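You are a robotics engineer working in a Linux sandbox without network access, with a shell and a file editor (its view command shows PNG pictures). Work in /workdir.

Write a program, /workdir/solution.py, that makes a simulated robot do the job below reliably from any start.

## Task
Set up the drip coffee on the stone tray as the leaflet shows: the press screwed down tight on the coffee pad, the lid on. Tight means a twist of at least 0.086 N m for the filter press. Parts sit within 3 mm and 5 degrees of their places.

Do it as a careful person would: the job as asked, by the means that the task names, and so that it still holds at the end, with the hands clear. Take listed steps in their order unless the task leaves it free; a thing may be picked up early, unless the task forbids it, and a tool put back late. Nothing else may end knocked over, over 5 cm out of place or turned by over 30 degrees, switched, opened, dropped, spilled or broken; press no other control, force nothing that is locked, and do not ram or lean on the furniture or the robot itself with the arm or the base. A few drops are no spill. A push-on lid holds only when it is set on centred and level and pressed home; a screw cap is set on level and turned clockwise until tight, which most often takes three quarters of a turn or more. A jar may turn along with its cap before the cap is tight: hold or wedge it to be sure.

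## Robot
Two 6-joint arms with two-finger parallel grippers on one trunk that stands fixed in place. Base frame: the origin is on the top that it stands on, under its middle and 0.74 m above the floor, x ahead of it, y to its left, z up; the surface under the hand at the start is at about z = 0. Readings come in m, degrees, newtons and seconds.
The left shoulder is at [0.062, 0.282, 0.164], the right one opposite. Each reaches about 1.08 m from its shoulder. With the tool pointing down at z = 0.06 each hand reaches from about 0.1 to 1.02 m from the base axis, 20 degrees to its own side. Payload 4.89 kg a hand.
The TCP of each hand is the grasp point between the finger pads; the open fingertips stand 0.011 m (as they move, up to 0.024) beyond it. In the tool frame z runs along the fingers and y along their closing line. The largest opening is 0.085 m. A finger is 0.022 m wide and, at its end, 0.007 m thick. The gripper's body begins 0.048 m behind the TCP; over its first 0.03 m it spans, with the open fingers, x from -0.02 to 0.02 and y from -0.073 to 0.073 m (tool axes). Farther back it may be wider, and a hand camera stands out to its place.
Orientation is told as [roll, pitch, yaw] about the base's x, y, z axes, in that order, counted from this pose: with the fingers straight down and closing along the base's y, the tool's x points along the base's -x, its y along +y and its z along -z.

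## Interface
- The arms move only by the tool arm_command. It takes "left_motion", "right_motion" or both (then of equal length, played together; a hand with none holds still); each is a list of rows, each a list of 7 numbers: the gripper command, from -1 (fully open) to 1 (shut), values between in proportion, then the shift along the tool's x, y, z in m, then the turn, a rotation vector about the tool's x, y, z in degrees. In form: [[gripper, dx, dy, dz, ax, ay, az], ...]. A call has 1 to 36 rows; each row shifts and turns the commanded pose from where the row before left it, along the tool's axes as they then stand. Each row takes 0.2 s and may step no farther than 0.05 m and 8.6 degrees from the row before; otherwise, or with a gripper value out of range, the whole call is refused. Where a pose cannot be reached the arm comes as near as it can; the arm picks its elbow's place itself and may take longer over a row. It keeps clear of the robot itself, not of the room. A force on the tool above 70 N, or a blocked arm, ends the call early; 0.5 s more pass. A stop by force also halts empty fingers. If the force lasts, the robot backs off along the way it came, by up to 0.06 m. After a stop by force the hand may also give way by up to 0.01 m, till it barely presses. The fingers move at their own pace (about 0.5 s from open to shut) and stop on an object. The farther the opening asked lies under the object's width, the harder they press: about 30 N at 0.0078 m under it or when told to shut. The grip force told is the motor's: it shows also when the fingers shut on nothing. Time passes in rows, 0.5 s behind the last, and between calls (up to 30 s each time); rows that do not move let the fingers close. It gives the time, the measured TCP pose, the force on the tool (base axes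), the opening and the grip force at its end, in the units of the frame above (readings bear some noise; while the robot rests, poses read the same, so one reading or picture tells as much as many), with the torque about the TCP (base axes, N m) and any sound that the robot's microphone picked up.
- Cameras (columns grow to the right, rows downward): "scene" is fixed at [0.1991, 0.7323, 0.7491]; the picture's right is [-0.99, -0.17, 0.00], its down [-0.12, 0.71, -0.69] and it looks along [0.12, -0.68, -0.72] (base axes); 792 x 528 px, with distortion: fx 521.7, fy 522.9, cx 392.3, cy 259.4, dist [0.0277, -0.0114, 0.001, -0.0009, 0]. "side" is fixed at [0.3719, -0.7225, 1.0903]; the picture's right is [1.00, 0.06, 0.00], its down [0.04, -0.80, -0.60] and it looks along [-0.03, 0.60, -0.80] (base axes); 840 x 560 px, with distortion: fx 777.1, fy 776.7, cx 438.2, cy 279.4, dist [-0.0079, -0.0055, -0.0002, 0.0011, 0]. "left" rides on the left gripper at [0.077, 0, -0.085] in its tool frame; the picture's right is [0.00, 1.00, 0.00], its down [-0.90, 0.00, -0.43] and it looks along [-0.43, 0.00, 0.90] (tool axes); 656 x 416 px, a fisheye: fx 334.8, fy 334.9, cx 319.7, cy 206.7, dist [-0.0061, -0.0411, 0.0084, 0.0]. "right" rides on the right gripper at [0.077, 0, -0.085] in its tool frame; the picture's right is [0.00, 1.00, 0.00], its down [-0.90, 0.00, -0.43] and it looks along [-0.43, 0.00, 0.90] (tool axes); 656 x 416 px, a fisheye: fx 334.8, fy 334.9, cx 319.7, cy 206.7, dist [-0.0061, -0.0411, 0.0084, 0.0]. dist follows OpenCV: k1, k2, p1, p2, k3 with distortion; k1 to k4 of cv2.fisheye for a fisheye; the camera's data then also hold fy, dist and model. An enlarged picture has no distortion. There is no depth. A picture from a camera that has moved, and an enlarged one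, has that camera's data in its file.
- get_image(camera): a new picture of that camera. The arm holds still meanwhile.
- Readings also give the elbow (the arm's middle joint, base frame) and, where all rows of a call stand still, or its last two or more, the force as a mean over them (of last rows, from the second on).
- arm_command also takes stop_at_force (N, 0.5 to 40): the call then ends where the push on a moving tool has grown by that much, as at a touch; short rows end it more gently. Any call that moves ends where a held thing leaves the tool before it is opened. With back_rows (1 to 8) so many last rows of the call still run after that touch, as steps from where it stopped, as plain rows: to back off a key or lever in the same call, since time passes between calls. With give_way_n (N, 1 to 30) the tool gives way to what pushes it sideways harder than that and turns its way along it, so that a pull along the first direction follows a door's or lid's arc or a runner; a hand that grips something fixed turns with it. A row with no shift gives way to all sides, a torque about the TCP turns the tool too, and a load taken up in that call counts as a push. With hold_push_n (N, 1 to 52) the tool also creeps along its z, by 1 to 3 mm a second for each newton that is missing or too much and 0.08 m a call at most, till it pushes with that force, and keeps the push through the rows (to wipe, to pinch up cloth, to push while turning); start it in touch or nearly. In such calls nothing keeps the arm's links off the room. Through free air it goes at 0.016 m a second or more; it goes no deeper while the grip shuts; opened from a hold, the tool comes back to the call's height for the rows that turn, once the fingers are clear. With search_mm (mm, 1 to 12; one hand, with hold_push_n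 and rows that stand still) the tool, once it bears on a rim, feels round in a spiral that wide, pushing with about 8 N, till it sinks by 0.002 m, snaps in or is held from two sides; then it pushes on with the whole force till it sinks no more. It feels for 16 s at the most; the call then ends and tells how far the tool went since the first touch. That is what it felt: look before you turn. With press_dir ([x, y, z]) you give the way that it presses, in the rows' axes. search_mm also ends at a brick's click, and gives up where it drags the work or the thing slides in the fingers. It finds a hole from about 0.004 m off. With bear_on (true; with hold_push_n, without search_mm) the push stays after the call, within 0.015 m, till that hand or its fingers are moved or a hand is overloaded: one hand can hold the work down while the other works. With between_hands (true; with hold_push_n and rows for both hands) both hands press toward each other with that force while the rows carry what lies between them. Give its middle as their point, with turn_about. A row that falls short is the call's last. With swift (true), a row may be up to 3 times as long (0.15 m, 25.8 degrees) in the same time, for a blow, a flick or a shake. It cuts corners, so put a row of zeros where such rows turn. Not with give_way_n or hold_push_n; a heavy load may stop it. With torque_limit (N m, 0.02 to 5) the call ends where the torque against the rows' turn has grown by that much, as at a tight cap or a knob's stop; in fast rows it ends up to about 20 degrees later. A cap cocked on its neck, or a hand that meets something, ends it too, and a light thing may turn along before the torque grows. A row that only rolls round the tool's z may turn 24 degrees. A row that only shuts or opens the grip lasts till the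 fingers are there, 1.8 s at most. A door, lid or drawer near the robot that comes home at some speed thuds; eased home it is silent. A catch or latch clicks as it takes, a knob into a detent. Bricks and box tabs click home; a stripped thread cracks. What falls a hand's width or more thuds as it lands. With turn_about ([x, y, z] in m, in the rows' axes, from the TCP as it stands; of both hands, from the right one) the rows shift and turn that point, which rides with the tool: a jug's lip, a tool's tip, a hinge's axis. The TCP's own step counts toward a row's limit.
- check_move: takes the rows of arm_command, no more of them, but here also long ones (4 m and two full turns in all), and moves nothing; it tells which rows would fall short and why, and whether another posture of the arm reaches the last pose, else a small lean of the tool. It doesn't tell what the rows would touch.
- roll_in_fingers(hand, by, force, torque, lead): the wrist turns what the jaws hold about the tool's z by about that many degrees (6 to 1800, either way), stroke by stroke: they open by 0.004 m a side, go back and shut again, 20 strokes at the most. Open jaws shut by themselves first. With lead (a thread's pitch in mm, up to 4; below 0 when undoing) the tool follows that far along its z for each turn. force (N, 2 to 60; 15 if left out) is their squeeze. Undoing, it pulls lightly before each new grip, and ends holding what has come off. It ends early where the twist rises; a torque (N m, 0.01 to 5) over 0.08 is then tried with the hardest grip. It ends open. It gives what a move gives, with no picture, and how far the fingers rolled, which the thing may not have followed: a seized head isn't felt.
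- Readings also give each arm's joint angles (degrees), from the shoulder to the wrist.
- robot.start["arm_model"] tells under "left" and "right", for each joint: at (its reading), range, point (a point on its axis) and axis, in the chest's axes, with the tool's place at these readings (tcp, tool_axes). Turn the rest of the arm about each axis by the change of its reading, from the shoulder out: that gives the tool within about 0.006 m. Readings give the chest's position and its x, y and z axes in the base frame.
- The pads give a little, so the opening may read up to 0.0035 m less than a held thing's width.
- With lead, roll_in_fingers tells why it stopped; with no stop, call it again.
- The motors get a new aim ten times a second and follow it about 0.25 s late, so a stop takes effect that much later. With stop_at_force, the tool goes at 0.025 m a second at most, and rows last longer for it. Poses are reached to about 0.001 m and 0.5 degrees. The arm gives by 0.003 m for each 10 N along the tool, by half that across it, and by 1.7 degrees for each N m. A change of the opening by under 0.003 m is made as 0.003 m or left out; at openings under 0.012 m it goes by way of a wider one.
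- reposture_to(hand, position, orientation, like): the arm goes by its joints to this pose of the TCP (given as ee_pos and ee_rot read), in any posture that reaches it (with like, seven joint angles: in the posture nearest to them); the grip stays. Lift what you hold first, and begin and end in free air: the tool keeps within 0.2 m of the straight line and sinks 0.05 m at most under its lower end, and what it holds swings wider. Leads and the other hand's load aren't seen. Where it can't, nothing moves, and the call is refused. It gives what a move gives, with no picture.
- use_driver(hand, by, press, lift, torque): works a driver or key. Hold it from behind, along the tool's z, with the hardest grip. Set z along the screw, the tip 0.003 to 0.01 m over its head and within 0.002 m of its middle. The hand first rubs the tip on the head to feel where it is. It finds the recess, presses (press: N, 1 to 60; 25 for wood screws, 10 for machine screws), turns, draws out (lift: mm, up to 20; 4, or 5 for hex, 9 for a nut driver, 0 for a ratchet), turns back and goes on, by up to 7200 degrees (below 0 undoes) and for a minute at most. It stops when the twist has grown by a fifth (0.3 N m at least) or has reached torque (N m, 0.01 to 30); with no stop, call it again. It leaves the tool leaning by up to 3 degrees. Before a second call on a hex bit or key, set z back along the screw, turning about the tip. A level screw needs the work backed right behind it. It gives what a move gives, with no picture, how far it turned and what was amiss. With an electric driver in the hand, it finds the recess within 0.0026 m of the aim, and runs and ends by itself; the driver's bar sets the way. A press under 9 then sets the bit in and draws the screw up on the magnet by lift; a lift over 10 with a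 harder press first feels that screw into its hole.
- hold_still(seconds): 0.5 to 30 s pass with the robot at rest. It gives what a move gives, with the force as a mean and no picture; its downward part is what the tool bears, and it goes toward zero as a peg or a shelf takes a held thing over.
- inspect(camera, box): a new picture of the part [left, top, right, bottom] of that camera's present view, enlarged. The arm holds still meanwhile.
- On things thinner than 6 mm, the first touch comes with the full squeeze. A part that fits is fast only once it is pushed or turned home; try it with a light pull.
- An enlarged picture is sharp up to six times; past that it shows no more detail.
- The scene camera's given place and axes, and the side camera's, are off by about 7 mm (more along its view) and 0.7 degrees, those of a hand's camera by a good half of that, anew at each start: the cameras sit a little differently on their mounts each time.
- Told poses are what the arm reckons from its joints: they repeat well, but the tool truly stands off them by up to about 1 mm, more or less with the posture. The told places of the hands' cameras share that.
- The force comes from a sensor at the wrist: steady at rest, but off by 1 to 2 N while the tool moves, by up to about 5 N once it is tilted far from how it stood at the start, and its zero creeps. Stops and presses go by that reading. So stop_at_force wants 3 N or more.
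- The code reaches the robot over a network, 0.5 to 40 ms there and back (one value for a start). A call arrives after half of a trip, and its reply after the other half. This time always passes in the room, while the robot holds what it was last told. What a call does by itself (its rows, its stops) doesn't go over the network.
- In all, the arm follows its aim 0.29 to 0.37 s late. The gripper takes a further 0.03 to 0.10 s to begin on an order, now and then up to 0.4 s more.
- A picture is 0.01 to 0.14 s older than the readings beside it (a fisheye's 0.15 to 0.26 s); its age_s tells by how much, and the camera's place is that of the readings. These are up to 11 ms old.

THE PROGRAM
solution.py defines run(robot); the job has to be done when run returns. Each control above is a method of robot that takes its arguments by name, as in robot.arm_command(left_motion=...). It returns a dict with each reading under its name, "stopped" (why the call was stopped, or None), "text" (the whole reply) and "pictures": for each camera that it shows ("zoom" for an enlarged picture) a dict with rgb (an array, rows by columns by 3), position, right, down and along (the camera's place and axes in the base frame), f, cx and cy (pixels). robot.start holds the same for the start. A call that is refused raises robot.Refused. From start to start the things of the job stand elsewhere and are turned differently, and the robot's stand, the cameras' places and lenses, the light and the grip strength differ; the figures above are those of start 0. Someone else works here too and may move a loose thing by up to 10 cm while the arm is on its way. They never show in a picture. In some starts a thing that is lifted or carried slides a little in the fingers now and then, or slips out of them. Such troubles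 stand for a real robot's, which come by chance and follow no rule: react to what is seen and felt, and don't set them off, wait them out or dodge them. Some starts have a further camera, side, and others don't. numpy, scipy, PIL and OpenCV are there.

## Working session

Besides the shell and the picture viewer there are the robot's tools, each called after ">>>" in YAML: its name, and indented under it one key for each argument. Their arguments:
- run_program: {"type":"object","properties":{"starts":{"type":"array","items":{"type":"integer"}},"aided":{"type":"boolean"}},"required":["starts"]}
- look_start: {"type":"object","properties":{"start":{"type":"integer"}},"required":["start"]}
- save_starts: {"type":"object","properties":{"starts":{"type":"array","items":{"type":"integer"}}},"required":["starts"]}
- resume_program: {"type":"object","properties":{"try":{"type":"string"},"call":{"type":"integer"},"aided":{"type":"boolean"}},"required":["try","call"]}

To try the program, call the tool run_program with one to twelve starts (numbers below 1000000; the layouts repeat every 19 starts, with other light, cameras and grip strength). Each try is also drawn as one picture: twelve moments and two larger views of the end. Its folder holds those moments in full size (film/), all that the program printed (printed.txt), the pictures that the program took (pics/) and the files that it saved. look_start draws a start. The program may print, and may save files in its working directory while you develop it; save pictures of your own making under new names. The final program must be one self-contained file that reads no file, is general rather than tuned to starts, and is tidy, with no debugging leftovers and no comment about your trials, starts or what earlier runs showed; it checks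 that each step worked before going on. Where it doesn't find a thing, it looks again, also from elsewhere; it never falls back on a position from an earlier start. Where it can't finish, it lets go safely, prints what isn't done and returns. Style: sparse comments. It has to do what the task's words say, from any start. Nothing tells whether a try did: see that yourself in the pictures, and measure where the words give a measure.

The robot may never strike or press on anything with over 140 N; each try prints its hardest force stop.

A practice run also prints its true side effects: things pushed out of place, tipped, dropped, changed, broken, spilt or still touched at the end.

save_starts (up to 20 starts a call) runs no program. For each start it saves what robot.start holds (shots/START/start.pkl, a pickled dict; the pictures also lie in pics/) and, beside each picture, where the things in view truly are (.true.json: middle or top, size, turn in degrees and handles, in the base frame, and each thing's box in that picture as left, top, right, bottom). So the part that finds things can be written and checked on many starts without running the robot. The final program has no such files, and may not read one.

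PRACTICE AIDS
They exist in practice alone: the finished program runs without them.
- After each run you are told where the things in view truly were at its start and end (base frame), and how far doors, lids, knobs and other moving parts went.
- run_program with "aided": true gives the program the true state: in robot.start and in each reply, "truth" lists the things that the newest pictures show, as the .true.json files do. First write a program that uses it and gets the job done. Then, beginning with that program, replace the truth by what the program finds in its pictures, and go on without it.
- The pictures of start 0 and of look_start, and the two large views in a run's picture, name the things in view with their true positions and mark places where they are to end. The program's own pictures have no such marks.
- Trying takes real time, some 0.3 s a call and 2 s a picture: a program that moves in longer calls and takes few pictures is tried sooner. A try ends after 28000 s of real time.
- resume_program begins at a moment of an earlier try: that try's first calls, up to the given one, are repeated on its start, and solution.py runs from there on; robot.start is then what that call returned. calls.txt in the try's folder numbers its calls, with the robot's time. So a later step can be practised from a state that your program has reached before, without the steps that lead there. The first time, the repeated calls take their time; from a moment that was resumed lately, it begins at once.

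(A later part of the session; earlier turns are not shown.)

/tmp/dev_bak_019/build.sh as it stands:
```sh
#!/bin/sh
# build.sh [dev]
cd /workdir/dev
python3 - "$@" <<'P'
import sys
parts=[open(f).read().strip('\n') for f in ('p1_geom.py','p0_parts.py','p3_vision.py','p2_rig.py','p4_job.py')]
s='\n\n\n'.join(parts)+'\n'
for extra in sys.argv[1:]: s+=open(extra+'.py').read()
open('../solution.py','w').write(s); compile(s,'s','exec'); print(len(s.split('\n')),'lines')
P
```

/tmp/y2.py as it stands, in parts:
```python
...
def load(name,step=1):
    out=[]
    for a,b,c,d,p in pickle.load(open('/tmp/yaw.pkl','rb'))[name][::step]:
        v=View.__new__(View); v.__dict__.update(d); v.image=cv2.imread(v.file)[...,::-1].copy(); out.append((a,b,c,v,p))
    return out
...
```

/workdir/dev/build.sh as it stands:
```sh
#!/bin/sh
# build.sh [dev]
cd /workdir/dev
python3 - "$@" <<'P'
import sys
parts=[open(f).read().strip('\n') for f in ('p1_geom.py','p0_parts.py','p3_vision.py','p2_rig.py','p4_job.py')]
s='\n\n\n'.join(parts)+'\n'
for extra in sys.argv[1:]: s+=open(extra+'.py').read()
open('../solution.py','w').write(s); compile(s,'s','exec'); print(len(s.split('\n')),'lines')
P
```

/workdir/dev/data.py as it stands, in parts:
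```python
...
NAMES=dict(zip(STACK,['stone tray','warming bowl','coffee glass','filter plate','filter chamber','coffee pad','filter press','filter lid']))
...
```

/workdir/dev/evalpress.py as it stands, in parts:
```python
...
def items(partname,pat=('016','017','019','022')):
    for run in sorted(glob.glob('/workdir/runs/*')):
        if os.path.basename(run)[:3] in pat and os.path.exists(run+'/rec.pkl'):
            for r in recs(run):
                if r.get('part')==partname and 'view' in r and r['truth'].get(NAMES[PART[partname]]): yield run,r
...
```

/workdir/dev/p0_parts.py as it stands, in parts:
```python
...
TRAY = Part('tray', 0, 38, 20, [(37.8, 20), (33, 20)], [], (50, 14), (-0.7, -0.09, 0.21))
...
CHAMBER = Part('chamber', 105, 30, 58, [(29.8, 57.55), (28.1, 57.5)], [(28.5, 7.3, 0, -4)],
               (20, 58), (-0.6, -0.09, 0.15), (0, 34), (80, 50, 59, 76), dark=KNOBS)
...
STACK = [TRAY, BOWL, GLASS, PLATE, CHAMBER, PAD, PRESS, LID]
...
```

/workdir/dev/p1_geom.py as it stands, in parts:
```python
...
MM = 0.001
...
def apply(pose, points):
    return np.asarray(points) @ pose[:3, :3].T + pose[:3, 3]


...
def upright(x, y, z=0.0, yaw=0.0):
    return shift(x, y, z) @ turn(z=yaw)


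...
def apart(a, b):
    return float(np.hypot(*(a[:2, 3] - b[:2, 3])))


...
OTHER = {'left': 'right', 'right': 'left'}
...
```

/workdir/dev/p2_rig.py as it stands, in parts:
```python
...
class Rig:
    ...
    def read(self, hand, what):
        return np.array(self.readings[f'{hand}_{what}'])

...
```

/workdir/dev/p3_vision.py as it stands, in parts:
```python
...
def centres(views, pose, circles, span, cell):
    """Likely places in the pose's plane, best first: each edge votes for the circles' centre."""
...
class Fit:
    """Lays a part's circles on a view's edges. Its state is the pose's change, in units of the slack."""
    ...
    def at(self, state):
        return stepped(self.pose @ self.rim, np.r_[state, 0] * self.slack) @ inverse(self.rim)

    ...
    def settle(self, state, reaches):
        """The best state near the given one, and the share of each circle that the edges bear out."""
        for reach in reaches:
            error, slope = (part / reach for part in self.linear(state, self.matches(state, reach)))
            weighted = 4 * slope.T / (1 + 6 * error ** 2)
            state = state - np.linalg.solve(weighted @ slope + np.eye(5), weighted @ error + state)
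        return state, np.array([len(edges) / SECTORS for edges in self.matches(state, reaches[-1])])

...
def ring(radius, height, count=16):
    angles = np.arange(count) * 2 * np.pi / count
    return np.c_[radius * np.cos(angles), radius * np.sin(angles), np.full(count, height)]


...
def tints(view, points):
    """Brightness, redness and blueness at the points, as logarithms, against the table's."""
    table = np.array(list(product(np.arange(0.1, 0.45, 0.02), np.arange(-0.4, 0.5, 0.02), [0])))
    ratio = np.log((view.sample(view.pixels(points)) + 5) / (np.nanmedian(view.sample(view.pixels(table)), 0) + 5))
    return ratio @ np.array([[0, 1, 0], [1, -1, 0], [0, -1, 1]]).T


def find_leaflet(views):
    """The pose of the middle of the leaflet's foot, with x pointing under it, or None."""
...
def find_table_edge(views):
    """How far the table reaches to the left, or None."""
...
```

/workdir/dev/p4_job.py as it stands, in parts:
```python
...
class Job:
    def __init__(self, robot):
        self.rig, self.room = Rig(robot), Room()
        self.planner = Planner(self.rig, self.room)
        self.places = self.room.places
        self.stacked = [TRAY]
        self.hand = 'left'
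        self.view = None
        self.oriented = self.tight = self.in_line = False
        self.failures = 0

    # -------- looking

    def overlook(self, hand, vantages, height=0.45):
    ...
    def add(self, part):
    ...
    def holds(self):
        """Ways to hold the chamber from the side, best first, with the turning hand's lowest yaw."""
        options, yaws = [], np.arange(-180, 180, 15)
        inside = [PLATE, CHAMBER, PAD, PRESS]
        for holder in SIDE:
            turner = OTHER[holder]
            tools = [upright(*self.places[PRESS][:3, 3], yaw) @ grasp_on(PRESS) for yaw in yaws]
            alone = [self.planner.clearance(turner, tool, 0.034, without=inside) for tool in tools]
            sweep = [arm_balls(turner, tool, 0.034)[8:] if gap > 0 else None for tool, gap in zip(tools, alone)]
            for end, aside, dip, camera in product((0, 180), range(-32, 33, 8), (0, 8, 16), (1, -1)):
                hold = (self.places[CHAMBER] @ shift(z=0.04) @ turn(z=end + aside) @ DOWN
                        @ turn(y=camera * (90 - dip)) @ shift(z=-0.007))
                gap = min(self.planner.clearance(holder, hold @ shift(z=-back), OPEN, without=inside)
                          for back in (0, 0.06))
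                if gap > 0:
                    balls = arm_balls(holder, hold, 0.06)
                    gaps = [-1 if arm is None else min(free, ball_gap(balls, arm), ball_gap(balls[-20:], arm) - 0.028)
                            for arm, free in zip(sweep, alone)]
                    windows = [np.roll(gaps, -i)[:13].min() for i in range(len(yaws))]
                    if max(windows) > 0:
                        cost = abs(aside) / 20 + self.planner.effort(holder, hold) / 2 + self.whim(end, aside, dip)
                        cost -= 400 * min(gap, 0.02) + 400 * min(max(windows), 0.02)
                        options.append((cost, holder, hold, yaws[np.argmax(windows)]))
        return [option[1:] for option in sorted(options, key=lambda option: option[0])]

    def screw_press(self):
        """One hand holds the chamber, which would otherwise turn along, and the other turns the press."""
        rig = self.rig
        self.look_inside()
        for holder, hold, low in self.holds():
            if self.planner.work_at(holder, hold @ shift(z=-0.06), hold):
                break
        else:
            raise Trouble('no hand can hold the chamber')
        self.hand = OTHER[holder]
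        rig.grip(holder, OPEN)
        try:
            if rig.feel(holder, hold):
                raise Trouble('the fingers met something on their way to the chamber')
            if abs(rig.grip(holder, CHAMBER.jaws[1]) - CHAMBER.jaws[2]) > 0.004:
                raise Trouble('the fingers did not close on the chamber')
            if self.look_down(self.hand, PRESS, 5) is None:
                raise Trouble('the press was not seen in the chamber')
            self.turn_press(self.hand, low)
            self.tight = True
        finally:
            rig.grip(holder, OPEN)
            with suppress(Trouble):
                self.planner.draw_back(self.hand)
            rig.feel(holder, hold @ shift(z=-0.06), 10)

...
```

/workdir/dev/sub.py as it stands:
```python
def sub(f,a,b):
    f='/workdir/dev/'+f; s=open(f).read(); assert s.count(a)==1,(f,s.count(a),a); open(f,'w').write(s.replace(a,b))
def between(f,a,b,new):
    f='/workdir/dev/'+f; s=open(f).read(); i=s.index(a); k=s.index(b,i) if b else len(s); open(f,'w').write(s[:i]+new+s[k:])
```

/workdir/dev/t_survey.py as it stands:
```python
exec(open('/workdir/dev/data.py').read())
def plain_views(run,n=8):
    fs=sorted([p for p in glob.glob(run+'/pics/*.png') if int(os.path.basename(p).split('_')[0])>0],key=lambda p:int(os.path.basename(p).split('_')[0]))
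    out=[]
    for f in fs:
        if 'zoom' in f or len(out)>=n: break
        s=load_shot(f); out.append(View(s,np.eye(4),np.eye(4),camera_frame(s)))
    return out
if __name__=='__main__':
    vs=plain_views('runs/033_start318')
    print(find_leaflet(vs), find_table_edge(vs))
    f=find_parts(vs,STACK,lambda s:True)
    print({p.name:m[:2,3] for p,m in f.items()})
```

```bash
cd /workdir; cat > dev/t_marks.py <<'EOF'
exec(open('/workdir/dev/t_survey.py').read().split("if __name__")[0])
def marks_of(views,part,n=10):
    out=[]
    for spot in islice(centres(views, upright(0.3, 0.05), part.rims, 0.65, 2 * MM), n):
        m=[]
        for view in views:
            fit = Fit(view, part.rims, spot, [2 * MM, 2 * MM, 0, 0, 0])
            state, shares = fit.settle(np.zeros(5), MM * np.array([5, 3, 2, 1.4, 0.9]))
            pose = fit.at(state)
            tint = np.median(tints(view, apply(pose, ring(*part.patch))), 0)
            odd = np.nan_to_num(np.linalg.norm((tint - part.tint) / [0.7, 0.1, 0.12]), nan=9)
            m.append(((shares.mean() + shares.max()) / 2 / (1 + odd ** 2 / 3),shares,tint,odd))
        out.append((np.mean(sorted(x[0] for x in m)[-2:]),spot,m))
    return sorted(out,key=lambda o:-o[0])
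if __name__=='__main__':
    vs=plain_views(sys.argv[1])
    for part in (TRAY,CHAMBER):
        for mk,spot,m in marks_of(vs,part)[:3]:
            print(part.name,round(mk,2),spot[:2,3])
            for x in sorted(m,key=lambda x:-x[0])[:3]: print('     ',round(x[0],2),x[1].round(2),x[2].round(2),round(x[3],2))
EOF
python3 dev/t_marks.py runs/033_start318
```

```text
tray 0.59 [0.38  0.134]
      0.66 [0.88 0.06] [-0.85 -0.1   0.21] 0.22
      0.52 [0.6  0.29] [-0.81 -0.1   0.2 ] 0.18
      0.51 [0.56 0.4 ] [-0.7  -0.09  0.19] 0.14
tray 0.14 [ 0.318 -0.114]
      0.23 [0.67 0.56] [0.08 0.01 0.  ] 2.28
      0.04 [0.15 0.  ] [0.06 0.   0.01] 2.2
      0.03 [0.11 0.04] [-0.04  0.   -0.01] 2.27
tray 0.14 [0.192 0.01 ]
      0.16 [0.54 0.  ] [-0.22  0.01 -0.  ] 2.15
      0.11 [0.31 0.15] [ 0.05 -0.01  0.03] 2.03
      0.09 [0.14 0.21] [ 0.03 -0.01  0.06] 1.82
chamber 0.64 [0.374 0.12 ]
      0.65 [0.25 0.89] [-0.82 -0.09  0.21] 0.63
      0.64 [0.01 1.  ] [-0.92 -0.1   0.22] 0.72
      0.24 [0.12 0.31] [-0.86 -0.09  0.2 ] 0.55
chamber 0.44 [0.372 0.154]
      0.7 [0.38 0.88] [-0.8  -0.08  0.19] 0.46
      0.19 [0.19 0.19] [-0.73 -0.08  0.18] 0.31
      0.06 [0.07 0.06] [-0.83 -0.09  0.22] 0.65
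chamber 0.44 [0.382 0.134]
      0.65 [0.81 0.4 ] [-0.76 -0.09  0.2 ] 0.48
      0.23 [0.28 0.18] [-0.86 -0.09  0.19] 0.51
      0.09 [0.06 0.11] [-0.77 -0.08  0.2 ] 0.48
```

```bash
cd /workdir; ls shots/3/pics; python3 -c "
import json; print(json.load(open('shots/3/pics/000_scene.true.json')))" | cut -c1-900; cat > dev/t_collect.py <<'EOF'
exec(open('/workdir/dev/t_marks.py').read().split("if __name__")[0])
k=int(sys.argv[1]); out={}
runs=sorted(glob.glob('runs/03[123]_start*')+glob.glob('runs/02[235679]_start*'))
seen=set(); runs=[r for r in runs if not (r.split('start')[1] in seen or seen.add(r.split('start')[1]))]
for run in runs[k::2]:
    try: vs=plain_views(run)
    except Exception as e: print(run,e); continue
    if len(vs)<6: print(run,len(vs)); continue
    out[run]={p.name:[(spot[:2,3],[x[0] for x in m]) for mk,spot,m in marks_of(vs,p,14)] for p in STACK}
    out[run]['leaflet']=find_leaflet(vs); out[run]['edge']=find_table_edge(vs)
pickle.dump(out,open(f'v/marks{k}.pkl','wb')); print(len(out))
EOF
export OMP_NUM_THREADS=1 OPENBLAS_NUM_THREADS=1; time (python3 dev/t_collect.py 0 & python3 dev/t_collect.py 1; wait)
```

```text
000_left.json
000_left.png
000_left.true.json
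000_right.json
000_right.png
000_right.true.json
000_scene.json
000_scene.png
000_scene.true.json
000_side.json
000_side.png
000_side.true.json
{'time_s': 0.0, 'things': [{'name': 'stone tray', 'centre': [0.335, 0.016, 0.01], 'size': [0.19, 0.136, 0.02], 'yaw': -78.0, 'tilt': 0, 'foot_top_z': [0.0, 0.02], 'box': [284, 212, 389, 300]}, {'name': 'warming bowl', 'centre': [0.354, 0.246, 0.025], 'size': [0.104, 0.101, 0.05], 'yaw': -109.0, 'tilt': 0, 'foot_top_z': [0.0, 0.05], 'box': [220, 308, 298, 376]}, {'name': 'coffee glass', 'centre': [0.143, -0.063, 0.043], 'size': [0.063, 0.063, 0.085], 'yaw': -176.0, 'tilt': 0, 'foot_top_z': [0.0, 0.085], 'box': [449, 200, 476, 262]}, {'name': 'filter plate', 'centre': [0.441, 0.407, 0.009], 'size': [0.086, 0.086, 0.018], 'yaw': -102.0, 'tilt': 0, 'foot_top_z': [0.0, 0.018], 'box': [105, 399, 178, 461]}, {'name': 'filter chamber', 'centre': [0.269, -0.229, 0.029], 'size': [0.08, 0.06, 0.058], 'yaw': -110.0, 'tilt': 0, 'foot_top_z': [0.0, 0.058], 'box': [409, 145, 442, 187]}, {'name': 'coffeTraceback (most recent call last):
Traceback (most recent call last):
  File "/workdir/dev/t_collect.py", line 1, in <module>
    exec(open('/workdir/dev/t_marks.py').read().split("if __name__")[0])
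    ~~~~^^^^^^^^^^^^^^^^^^^^^^^^^^^^^^^^^^^^^^^^^^^^^^^^^^^^^^^^^^^^^^^^
  File "/workdir/dev/t_collect.py", line 1, in <module>
    exec(open('/workdir/dev/t_marks.py').read().split("if __name__")[0])
    ~~~~^^^^^^^^^^^^^^^^^^^^^^^^^^^^^^^^^^^^^^^^^^^^^^^^^^^^^^^^^^^^^^^^
  File "<string>", line 1
    exec(open('/workdir/dev/t_survey.py').read().split("
  File "<string>", line 1
SyntaxError: unterminated string literal (detected at line 1)
    exec(open('/workdir/dev/t_survey.py').read().split("
                                                       ^
SyntaxError: unterminated string literal (detected at line 1)

real	0m0.032s
user	0m0.062s
sys	0m0.000s
```

```bash
cd /workdir; sed -i 's/split("if __name__")\[0\]/rsplit("\\nif __name__",1)[0]/' dev/t_collect.py
export OMP_NUM_THREADS=1 OPENBLAS_NUM_THREADS=1; time (python3 dev/t_collect.py 0 & python3 dev/t_collect.py 1; wait)
```

```text
runs/022_start201 0
runs/022_start203 0
runs/022_start205 0
33
runs/022_start200 0
runs/022_start202 0
runs/022_start204 0
34
real	4m38.731s
user	9m1.048s
sys	0m3.868s
```

```bash
cd /workdir; cat > dev/t_assign.py <<'EOF'
exec(open('/workdir/dev/data.py').read())
M={**pickle.load(open('v/marks0.pkl','rb')),**pickle.load(open('v/marks1.pkl','rb'))}
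def truth(run):
    n=int(run.split('start')[1])%19; T={}
    for f in glob.glob(f'shots/{n}/pics/*.true.json'):
        for t in json.load(open(f))['things']: T[t['name']]=np.array(t['centre'][:2])
    return {p:T.get(NAMES[p]) for p in STACK}
def free(part,spot,found): return all(np.linalg.norm(spot-at)>part.radius+o.radius-0.005 for o,at in found.items())
def greedy(S,first=False):
    found={}
    for mark,part,spot in sorted(S,key=lambda s:(first and s[1] is not TRAY,-s[0])):
        if mark>0.2 and part not in found and free(part,spot,found): found[part]=spot
    return found
def beam(S):
    teams=[(0,{})]
    for part in STACK:
        teams+=[(t+m,{**f,part:s}) for t,f in teams for m,p,s in S if p is part and m>0.2 and free(p,s,f)]
        teams=sorted(teams,key=lambda t:-t[0])[:60]
    return teams[0][1]
for top in (2,3,4):
  for name,rule in(('greedy',greedy),('first',lambda S:greedy(S,True)),('beam',beam)):
    bad=[]
    for run,d in M.items():
        S=[(np.mean(sorted(m)[-top:]),p,spot) for p in STACK for spot,m in d[p.name]]
        f=rule(S); T=truth(run)
        for p in STACK:
            if T[p] is not None and (p not in f or np.linalg.norm(f[p]-T[p])>0.03): bad.append(run.split('start')[1]+p.name[:3]+('?' if p not in f else ''))
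    print(top,name,len(bad),*bad[:22])
for top in (2,3):
  for p in STACK:
    good=[];false=[]
    for run,d in M.items():
        T=truth(run)[p]
        if T is None: continue
        ms=[(np.mean(sorted(m)[-top:]),np.linalg.norm(s-T)<0.03) for s,m in d[p.name]]
        good.append(max([m for m,ok in ms if ok],default=0)); false.append(max([m for m,ok in ms if not ok],default=0))
    print(top,p.name,'true',np.percentile(good,[0,5,50]).round(2),'false',np.percentile(false,[50,95,100]).round(2))
EOF
python3 dev/t_assign.py
```

```text
2 greedy 6 263tra? 263cha 308tra? 308cha 318tra 318cha
2 first 2 308cha 308lid?
2 beam 0
3 greedy 4 263tra? 263cha 305pla? 318lid?
3 first 2 305pla? 318lid?
3 beam 2 305pla? 318lid?
4 greedy 5 216lid? 248pla? 305pla? 308lid? 318lid?
4 first 5 216lid? 248pla? 305pla? 308lid? 318lid?
4 beam 5 216lid? 248pla? 305pla? 308lid? 318lid?
2 tray true [0.44 0.54 0.8 ] false [0.19 0.27 0.3 ]
2 bowl true [0.4  0.48 0.88] false [0.16 0.19 0.21]
2 glass true [0.39 0.44 0.59] false [0.26 0.36 0.42]
2 plate true [0.28 0.39 0.53] false [0.24 0.27 0.31]
2 chamber true [0.32 0.4  0.51] false [0.5  0.67 0.71]
2 pad true [0.42 0.48 0.59] false [0.1  0.13 0.13]
2 press true [0.44 0.53 0.71] false [0.4  0.51 0.63]
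2 lid true [0.26 0.35 0.59] false [0.33 0.44 0.48]
3 tray true [0.33 0.44 0.71] false [0.16 0.23 0.25]
3 bowl true [0.38 0.44 0.82] false [0.15 0.17 0.19]
3 glass true [0.28 0.4  0.55] false [0.22 0.29 0.34]
3 plate true [0.2  0.35 0.48] false [0.22 0.26 0.29]
3 chamber true [0.29 0.33 0.48] false [0.4  0.51 0.56]
3 pad true [0.29 0.39 0.54] false [0.09 0.11 0.12]
3 press true [0.34 0.45 0.63] false [0.34 0.44 0.55]
3 lid true [0.2  0.26 0.52] false [0.29 0.37 0.45]
```

```bash
cd /workdir; cat dev/sub.py; cat > /tmp/e.py <<'EOF'
exec(open('/workdir/dev/sub.py').read())
between('p3_vision.py','def find_parts(','# ---------------------------------------------------------------- parts in any','''def likeness(view, part, spot):
    """How well the edges and the colour at the spot suit the part."""
    fit = Fit(view, part.rims, spot, [2 * MM, 2 * MM, 0, 0, 0])
    state, shares = fit.settle(np.zeros(5), MM * np.array([5, 3, 2, 1.4, 0.9]))
    tint = np.median(tints(view, apply(fit.at(state), ring(*part.patch))), 0)
    odd = np.nan_to_num(np.linalg.norm((tint - part.tint) / [0.7, 0.1, 0.12]), nan=9)
    return (shares.mean() + shares.max()) / 2 / (1 + odd ** 2 / 3)


def find_parts(views, parts, is_free):
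    """Where the parts stand on the table: of all ways to share out the likely spots, the one that suits best."""
    layouts = [(0, {})]
    for part in parts:
        spots = list(islice(filter(is_free, centres(views, upright(0.3, 0.05), part.rims, 0.65, 2 * MM)), 14))
        marks = [np.mean(sorted(likeness(view, part, spot) for view in views)[-2:]) for spot in spots]
        layouts += [(total + mark, {**found, part: spot})
                    for (total, found), (mark, spot) in product(layouts, zip(marks, spots)) if mark > 0.2
                    and all(apart(spot, at) > part.radius + other.radius - 0.005 for other, at in found.items())]
        layouts = sorted(layouts, key=lambda layout: -layout[0])[:60]
    return layouts[0][1]


''')
EOF
python3 /tmp/e.py; grep -n -A3 'return layouts' dev/p3_vision.py; dev/build.sh debug; sed -n 290,356p dev/p4_job.py
```

```text
def sub(f,a,b):
    f='/workdir/dev/'+f; s=open(f).read(); assert s.count(a)==1,(f,s.count(a),a); open(f,'w').write(s.replace(a,b))
def between(f,a,b,new):
    f='/workdir/dev/'+f; s=open(f).read(); i=s.index(a); k=s.index(b,i) if b else len(s); open(f,'w').write(s[:i]+new+s[k:])
363:    return layouts[0][1]
364-
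365-
366-# ---------------------------------------------------------------- parts in any position
1782 lines
                self.search(part)
                continue
            for hand, above, on in self.grasps(part)[:40]:
                if self.planner.work_at(hand, above, on):
                    break
            else:
                raise Trouble(f'no hand can get at the {part.name}')
            self.hand = hand
            self.rig.grip(hand, part.jaws[0])
            if looked_from is not None and strides(line(looked_from, above), 0.015, 20) < 1:
                return hand, above, on
            pose = self.look(hand, part, self.places[part], 0.016)
            if pose is None:
                self.search(part)
            else:
                self.places[part] = levelled(part, pose)
            looked_from = None if pose is None else above
        raise Trouble(f'the {part.name} was not seen from close by')

    def take_hold(self, part):
        rig = self.rig
        hand, above, on = self.approach(part)
        grasp = inverse(self.places[part]) @ on
        if rig.feel(hand, on) and rig.pose(hand)[2, 3] > on[2, 3] + 1.5 * MM:
            raise Trouble(f'the fingers met something on their way to the {part.name}')
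        pose = self.look(hand, part, self.places[part], 0.006)
        if pose is None or apart(levelled(part, pose), self.places[part]) > 0.005:
            raise Trouble(f'the {part.name} is not between the fingers')
        self.places[part] = shift(*(levelled(part, pose) - self.places[part])[:2, 3]) @ self.places[part]
        rig.go(hand, self.places[part] @ grasp, 0.1)
        if abs(rig.grip(hand, part.jaws[1]) - part.jaws[2]) > min(0.004, 0.8 * part.jaws[2]):
            raise Trouble(f'the fingers did not close on the {part.name}')
        return hand

    def let_go(self, hand, part):
        self.rig.grip(hand, part.jaws[3])
        self.rig.go(hand, shift(z=part.height - part.pinch[1] + 0.03) @ self.rig.aim[hand], 0.25)

    def pick_up(self, part):
        rig, hand = self.rig, self.take_hold(part)
        self.planner.load[hand] = part, inverse(rig.pose(hand)) @ self.places[part]
        lift = max(CRUISE, self.places[part][2, 3] + 0.05) - self.places[part][2, 3] + 0.005
        if rig.feel(hand, shift(z=0.02) @ rig.aim[hand], 10):
            raise Trouble(f'the {part.name} did not come free')
        rig.go(hand, shift(z=lift - 0.02) @ rig.aim[hand], 0.3)
        self.check_load(hand)
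        del self.places[part]
        return hand

    def check_load(self, hand):
        """Measures how the part sits in the fingers."""
        part, held = self.planner.load[hand]
        pose = self.look(hand, part, self.rig.pose(hand) @ held, 0.012, 0.006, 6, 18)
        if pose is None:
            raise Trouble(f'the {part.name} is not seen in the {hand} hand')
        self.planner.load[hand] = part, inverse(self.rig.pose(hand)) @ pose
        return self.planner.load[hand][1]

    def set_down(self, hand):
        """Puts the load on the stack."""
        rig, planner = self.rig, self.planner
        part, held = planner.load[hand]
        base = base_of(part)
        for yaw in self.placings(hand, part, held):
            if planner.work_at(hand, *self.over(part, self.target(part) @ turn(z=yaw), held)):
                break
        else:
```

>>> run_program:
  starts: [318,310]
  aided: true

```text
start 318: the program ran to its end; ended at 734 s after 505 calls; force stops 0; side effects: none; picture: runs/034_start318/film.png
truly, at the start (base frame, m): stone tray middle [0.381, 0.138, 0.01], turned -124.0 degrees; warming bowl middle [0.394, 0.359, 0.025], turned -59.0 degrees; coffee glass middle [0.331, -0.099, 0.043], turned -150.0 degrees; filter plate middle [0.193, 0.004, 0.009], turned -87.0 degrees; filter chamber middle [0.295, -0.255, 0.029], turned -61.0 degrees; coffee pad middle [0.198, 0.359, 0.007], turned -39.0 degrees; filter lid middle [0.057, -0.097, 0.019], turned -163.0 degrees; filter press middle [0.428, -0.087, 0.023], turned 151.0 degrees; leaflet middle [0.609, 0.124, 0.133], turned -90.0 degrees
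truly, at the end (base frame, m): stone tray middle [0.381, 0.138, 0.01], turned -124.0 degrees; warming bowl middle [0.381, 0.137, 0.039], turned -83.0 degrees; coffee glass middle [0.382, 0.138, 0.068], turned -114.0 degrees; filter plate middle [0.382, 0.139, 0.112], turned -53.0 degrees; filter chamber middle [0.382, 0.138, 0.134], turned 56.0 degrees; coffee pad middle [0.381, 0.139, 0.122], turned -63.0 degrees; filter lid middle [0.382, 0.139, 0.175], turned 172.0 degrees; filter press middle [0.382, 0.138, 0.152], turned 155.0 degrees
the part slipped out of the left hand
the press is not between the fingers
the drip coffee is set up

start 310: the program ran to its end; ended at 712 s after 470 calls; force stops 0; side effects: none; picture: runs/034_start310/film.png
truly, at the start (base frame, m): stone tray middle [0.391, 0.293, 0.01], turned -152.0 degrees; warming bowl middle [0.116, 0.201, 0.025], turned 47.0 degrees; coffee glass middle [0.448, -0.025, 0.043], turned -70.0 degrees; filter plate middle [0.425, 0.487, 0.009], turned -61.0 degrees; filter chamber middle [0.315, -0.239, 0.029], turned -94.0 degrees; coffee pad middle [0.221, 0.389, 0.007], turned 177.0 degrees; filter lid middle [0.335, 0.084, 0.019], turned -167.0 degrees; filter press middle [0.232, 0.127, 0.023], turned -5.0 degrees; leaflet middle [0.649, 0.105, 0.133], turned -89.0 degrees
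truly, at the end (base frame, m): stone tray middle [0.391, 0.293, 0.01], turned -152.0 degrees; warming bowl middle [0.391, 0.293, 0.039], turned 76.0 degrees; coffee glass middle [0.391, 0.292, 0.068], turned -43.0 degrees; filter plate middle [0.391, 0.292, 0.112], turned -95.0 degrees; filter chamber middle [0.39, 0.292, 0.134], turned 27.0 degrees; coffee pad middle [0.391, 0.293, 0.122], turned 165.0 degrees; filter lid middle [0.391, 0.292, 0.175], turned -138.0 degrees; filter press middle [0.39, 0.292, 0.152], turned -20.0 degrees
no hand can get at the press
no hand can get at the press
the drip coffee is set up
```

```bash
cd /workdir; grep -n -A75 '==== add press' runs/034_start310/log.txt | cut -c1-230 | head -110
```

```text
94:[261  369.1] ==== add press
95-[261  369.1] grasps press 4 right (232.0 126.0 57.6 y180.0 t0.0) 
96-[266  375.0] look approach r press (232.6 127.4 0.3 y-5.3 t0.1) [0.88] true(232 127 0 y-5 t0)
97-[266  375.0] grasps press 4 right (232.6 127.4 57.9 y174.7 t0.0) 
98-[271  381.3] look take_hold r press (232.7 127.6 -0.0 y-6.5 t0.1) [0.84] true(232 127 0 y-5 t0)
99-[272  382.6] grip r 0.0000 -> 0.0068 F31.5 f[-0.4 -0.1  1.4] 
100-[276  387.9] look check_load r press (232.6 128.1 104.9 y-5.3 t0.1) [0.72] true(232 127 105 y-5 t0)
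101-[281  394.2] look set_down r chamber (390.8 293.4 104.7 y28.7 t0.1) [0.63] true(391 293 105 y29 t0)
102-[284  397.8] look check_load r press (390.3 292.8 174.9 y-11.3 t0.3) [0.7] true(390 292 175 y-12 t0)
103-[286  403.6]    STOP row 18 (right hand): touch [(18, 0.1906, [-0.4, 0.0, 1.4], 0.0068)]
104-[292  409.1] look look_down r press (390.4 293.9 132.4 y-11.8 t0.5) [0.97] true(390 293 132 y-12 t0)
105-[292  409.1] fault press 0.23 target (390.8 293.4 131.7 y28.5 t0.0) 
106-[292  409.1] ==== screw_press 
107-[296  411.4] look look_down r chamber (389.9 293.2 104.8 y28.6 t0.9) [0.62] true(390 293 105 y29 t0)
108-[296  411.4] look look_inside r press (390.4 293.9 132.4 y-12.1 t0.5) [0.97] true(390 293 132 y-12 t0)
109-[296  411.4] holds 11 left z=[-0.4907 -0.8714 -0.    ] x=[-0. -0.  1.] low 0 
110-[304  431.1] grip l 0.0500 -> 0.0583 F31.1 f[0.8 1.3 0.8] 
111-[305  431.1]    check: right hand would fall short: row 15, 16 (row 15: the arm would meet the other arm; short by 0.006 m and 0.0 degrees; no clear posture reaches the last pose from here; it does with the tool turned by [
112-[306  431.1]    check: right hand would fall short: row 15, 16 (row 15: the arm would meet the other arm; short by 0.006 m and 0.0 degrees; no clear posture reaches the last pose from here; it does with the tool turned by [
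113-[307  431.1]    check: right hand would fall short: row 15, 16 (row 15: the arm would meet the other arm; short by 0.006 m and 0.0 degrees; no clear posture reaches the last pose from here; it does with the tool turned by [
114-[307  431.1] bring no way right (425.7 345.1 261.7 y55.4 t0.0) 
115-[307  431.1] bring no way right (379.2 355.1 261.7 y100.4 t0.0) 
116-[312  442.5] look look_down r press (390.6 293.4 131.9 y-17.9 t0.9) [0.98] true(390 293 132 y-12 t0)
117-[313  442.5]    check: right hand would fall short: row 8, 9 (row 8: the arm would meet the other arm; short by 0.01 m and 19.0 degrees; another posture of the arm reaches the last pose)
118-[314  442.5]    check: right hand would fall short: row 8, 9 (row 8: the arm would meet the other arm; short by 0.01 m and 19.0 degrees; another posture of the arm reaches the last pose)
119-[315  442.5]    check: right hand would fall short: row 8, 9 (row 8: the arm would meet the other arm; short by 0.01 m and 19.0 degrees; another posture of the arm reaches the last pose)
120-[315  442.5] bring no way right (390.5 293.4 234.5 y162.1 t0.0) 
121-[315  442.5] turn_press TROUBLE no hand can get at the press
122-[320  457.0] screw_press TROUBLE no hand can get at the press
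123-[323  464.0] recover  
124-[323  464.0] ==== screw_press 
125-[329  476.6] look look_down r chamber (390.4 293.4 104.6 y28.4 t0.2) [0.51] true(390 293 105 y28 t0)
126-[329  476.6] look look_inside r press (390.3 293.5 132.3 y-12.2 t0.5) [0.96] true(390 293 132 y-12 t0)
127-[329  476.6] holds 11 left z=[-0.494  -0.8695 -0.    ] x=[-0. -0.  1.] low 0 
128-[336  496.0] grip l 0.0500 -> 0.0583 F30.8 f[0.8 1.8 0.2] 
129-[337  496.0]    check: right hand would fall short: row 15, 16 (row 15: the arm would meet the other arm; short by 0.007 m and 0.0 degrees; no clear posture reaches the last pose from here; it does with the tool turned by [
130-[338  496.0]    check: right hand would fall short: row 15, 16 (row 15: the arm would meet the other arm; short by 0.007 m and 0.0 degrees; no clear posture reaches the last pose from here; it does with the tool turned by [
131-[339  496.0]    check: right hand would fall short: row 15, 16 (row 15: the arm would meet the other arm; short by 0.007 m and 0.0 degrees; no clear posture reaches the last pose from here; it does with the tool turned by [
132-[339  496.0] bring no way right (425.6 344.7 261.6 y55.4 t0.0) 
133-[339  496.0] bring no way right (379.0 354.7 261.6 y100.4 t0.0) 
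134-[344  507.4] look look_down r press (389.7 292.9 132.7 y-14.1 t1.0) [0.98] true(389 292 133 y-13 t0)
135-[345  507.4]    check: right hand would fall short: row 8, 9 (row 8: the arm would meet the other arm; short by 0.009 m and 18.0 degrees; another posture of the arm reaches the last pose)
136-[346  507.4]    check: right hand would fall short: row 8, 9 (row 8: the arm would meet the other arm; short by 0.009 m and 18.0 degrees; another posture of the arm reaches the last pose)
137-[347  507.4]    check: right hand would fall short: row 8, 9 (row 8: the arm would meet the other arm; short by 0.009 m and 18.0 degrees; another posture of the arm reaches the last pose)
138-[347  507.4] bring no way right (389.7 292.9 235.3 y165.9 t0.0) 
139-[347  507.4] turn_press TROUBLE no hand can get at the press
140-[352  522.1] screw_press TROUBLE no hand can get at the press
141-[355  529.1] recover  
142-[355  529.1] ==== screw_press 
143-[361  541.7] look look_down r chamber (389.9 292.6 104.5 y27.5 t0.8) [0.51] true(389 292 105 y28 t0)
144-[361  541.7] look look_inside r press (389.6 293.2 132.1 y-13.1 t0.7) [0.96] true(389 292 132 y-13 t0)
145-[361  541.7] holds 11 right z=[ 0.7822  0.5588 -0.2756] x=[-0.2243 -0.1602 -0.9613] low -45 
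146-[367  555.0] grip r 0.0500 -> 0.0583 F31.3 f[ 2.9 -1.5 -0.6] 
147-[371  561.2] look look_down l press (390.0 293.2 131.0 y-13.0 t0.4) [0.97] true(390 293 132 y-13 t0)
148-[376  567.8] grip l 0.0000 -> 0.0068 F31.4 f[1.5 2.6 0.8] 
149-[382  575.1] grip l 0.0000 -> 0.0068 F31.5 f[ 1.1  0.9 -0.4] 
150-[388  584.7] grip l 0.0000 -> 0.0068 F32.0 f[ 1.   1.8 -0.8] 
151-[394  594.8] grip l 0.0000 -> 0.0068 F30.9 f[1.7 1.4 0.1] 
152-[400  604.6] grip l 0.0000 -> 0.0068 F31.9 f[ 0.2  0.6 -0.4] 
153-[406  614.5] grip l 0.0000 -> 0.0068 F31.6 f[ 1.  1. -1.] 
154-[412  624.2] grip l 0.0000 -> 0.0068 F31.3 f[ 1.1  0.9 -0.2] 
155-[414  628.3]    STOP row 14 (left hand): the torque grew by the amount asked [(15, 0.1879, [0.6, 0.4, -1.3], 0.0071)]
156-[416  630.3]    rest [(0.18, [1.6, 1.2, -1.0]), (0.28, [3.3, -0.2, -1.7])]
157-[418  632.4]    rest [(0.18, [1.3, 0.9, -0.6]), (0.29, [3.5, -0.3, -1.4])]
158-[420  634.4]    rest [(0.35, [1.2, 0.6, -0.6]), (0.11, [3.2, 0.0, -1.8])]
159-[422  638.3] turn_press  
160-[426  647.2] screw_press  
161-[426  647.2] ==== straighten 
162-[433  662.5] look look_down l chamber (390.6 293.1 104.5 y26.7 t0.2) [0.6] true(390 292 105 y27 t0)
163-[433  662.5] look look_inside l press (390.7 293.1 129.1 y-19.7 t0.8) [0.98] true(390 292 129 y-20 t0)
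164-[433  662.5] ==== add lid
165-[433  662.5] grasps lid 46 left (334.0 84.0 50.3 y-30.0 t0.0) 
166-[438  668.9] look approach l lid (335.2 84.5 -0.1 y0.0 t0.1) [0.99] true(335 84 0 y-167 t0)
167-[438  668.9] grasps lid 46 left (335.3 84.5 50.2 y-30.0 t0.0) 
168-[443  675.1] look take_hold l lid (335.5 84.7 -0.5 y-0.0 t0.1) [0.82] true(335 84 0 y-167 t0)
169-[444  676.5] grip l 0.0000 -> 0.0180 F31.8 f[ 0.4  0.3 -0.6] 
```

```bash
cd /workdir; grep -n -B12 -A8 'not between' runs/034_start318/log.txt | cut -c1-200 | head -60; grep -n -B6 -A3 'slipped' runs/034_start318/log.txt | cut -c1-200 | head -30
```

```text
101-[293  416.7] look check_load r pad (381.8 139.3 175.7 y-24.7 t0.3) [0.77] true(382 139 176 y-63 t0)
102-[296  422.4]    MOVED arm_command coffee pad [382, 139, 163] -> [382, 139, 123] t 0 y -62.0
103-[301  426.7] look look_down r pad (381.5 138.6 114.6 y55.5 t2.9) [0.65] true(382 139 115 y-62 t0)
104-[301  426.7] fault pad 0.11 target (382.2 138.7 114.9 y55.5 t0.0) 
105-[301  426.7] ==== add press
106-[301  426.7] grasps press 4 right (426.0 -88.0 57.6 y0.0 t0.0) 
107-[307  434.4] look approach r press (428.0 -86.8 -0.3 y-28.1 t0.3) [0.88] true(428 -87 0 y151 t0)
108-[307  434.4] grasps press 12 right (428.0 -86.8 57.3 y-28.1 t0.0) 
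109-[311  437.9] look approach r press (427.8 -86.6 -0.3 y-28.4 t0.2) [0.91] true(428 -87 0 y151 t0)
110-[311  437.9] grasps press 12 right (427.8 -86.6 57.3 y-28.4 t0.0) 
111-[314  442.9]    MOVED arm_command filter press [428, -87, 23] -> [359, -28, 23] t 0 y 151.0
112-[316  444.0] look take_hold r press None [0.0] true(359 -28 0 y151 t0)
113:[316  444.0] pick_up TROUBLE the press is not between the fingers
114-[321  456.2] recover  
115-[321  456.2] ==== add press
116-[337  475.2]    likely 4 fallen 0.38 (374.6 -37.0 20.9 y-32.5 t103.8) 0.27 (371.6 -20.6 18.5 y29.7 t110.3)
117-[337  475.2]    likely 4 standing 0.73 (359.2 -28.1 -0.6 y49.6 t0.9) 0.71 (359.2 -28.2 -0.5 y-53.5 t0.6)
118-[337  475.2]    likely 4 fallen 0.63 (359.1 -28.2 0.2 y-110.0 t2.5) 0.62 (359.2 -28.3 -0.3 y-118.5 t2.4)
119-[337  475.2] examine press lead (427.8 -86.6 -0.3 y-28.4 t0.0) -> (359.3 -28.1 -0.6 y49.6 t0.0) true(359 -28 0 y151 t0)
120-[337  475.2] search  cpu7.9
121-[337  475.2] grasps press 12 right (359.3 -28.1 57.0 y49.6 t0.0) 
63-[194  270.2] grasps chamber 19 left (295.8 -255.7 53.3 y-61.0 t0.0) 
64-[198  274.5] look approach l chamber (295.3 -255.8 0.3 y-61.0 t0.3) [0.75] true(295 -255 0 y-61 t0)
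65-[198  274.5] grasps chamber 19 left (295.5 -256.0 53.3 y-61.0 t0.0) 
66-[203  280.6] look take_hold l chamber (295.4 -256.1 0.1 y-61.0 t0.2) [0.74] true(295 -255 0 y-61 t0)
67-[204  281.9] grip l 0.0500 -> 0.0592 F22.0 f[-0.3 -0.9  1.5] 
68-[206  285.7]    STOP row 9 (left hand): the held thing left the tool [(10, 0.1503, [-0.4, 0.2, 0.3], 0.0505)]
69:[206  285.7] pick_up TROUBLE the part slipped out of the left hand
70-[210  293.3] recover  
71-[210  293.3] ==== add chamber
72-[214  298.1] check_tray (381.0 138.0 -0.2 y55.5 t0.0)true(381 138 0 y-124 t0) 
```

```bash
cd /workdir; cat > /tmp/e.py <<'EOF'
exec(open('/workdir/dev/sub.py').read())
sub('p4_job.py',"""        self.failures = 0

""","""        self.failures = 0
        self.holders = []

""")
sub('p4_job.py',"""                        cost -= 400 * min(gap, 0.02) + 400 * min(max(windows), 0.02)
""","""                        cost += 4 * self.holders.count(holder) - 400 * (min(gap, 0.02) + min(max(windows), 0.02))
""")
sub('p4_job.py',"""        self.hand = OTHER[holder]
""","""        self.hand = OTHER[holder]
        self.holders.append(holder)
""")
EOF
python3 /tmp/e.py; dev/build.sh debug
```

```text
1784 lines
```

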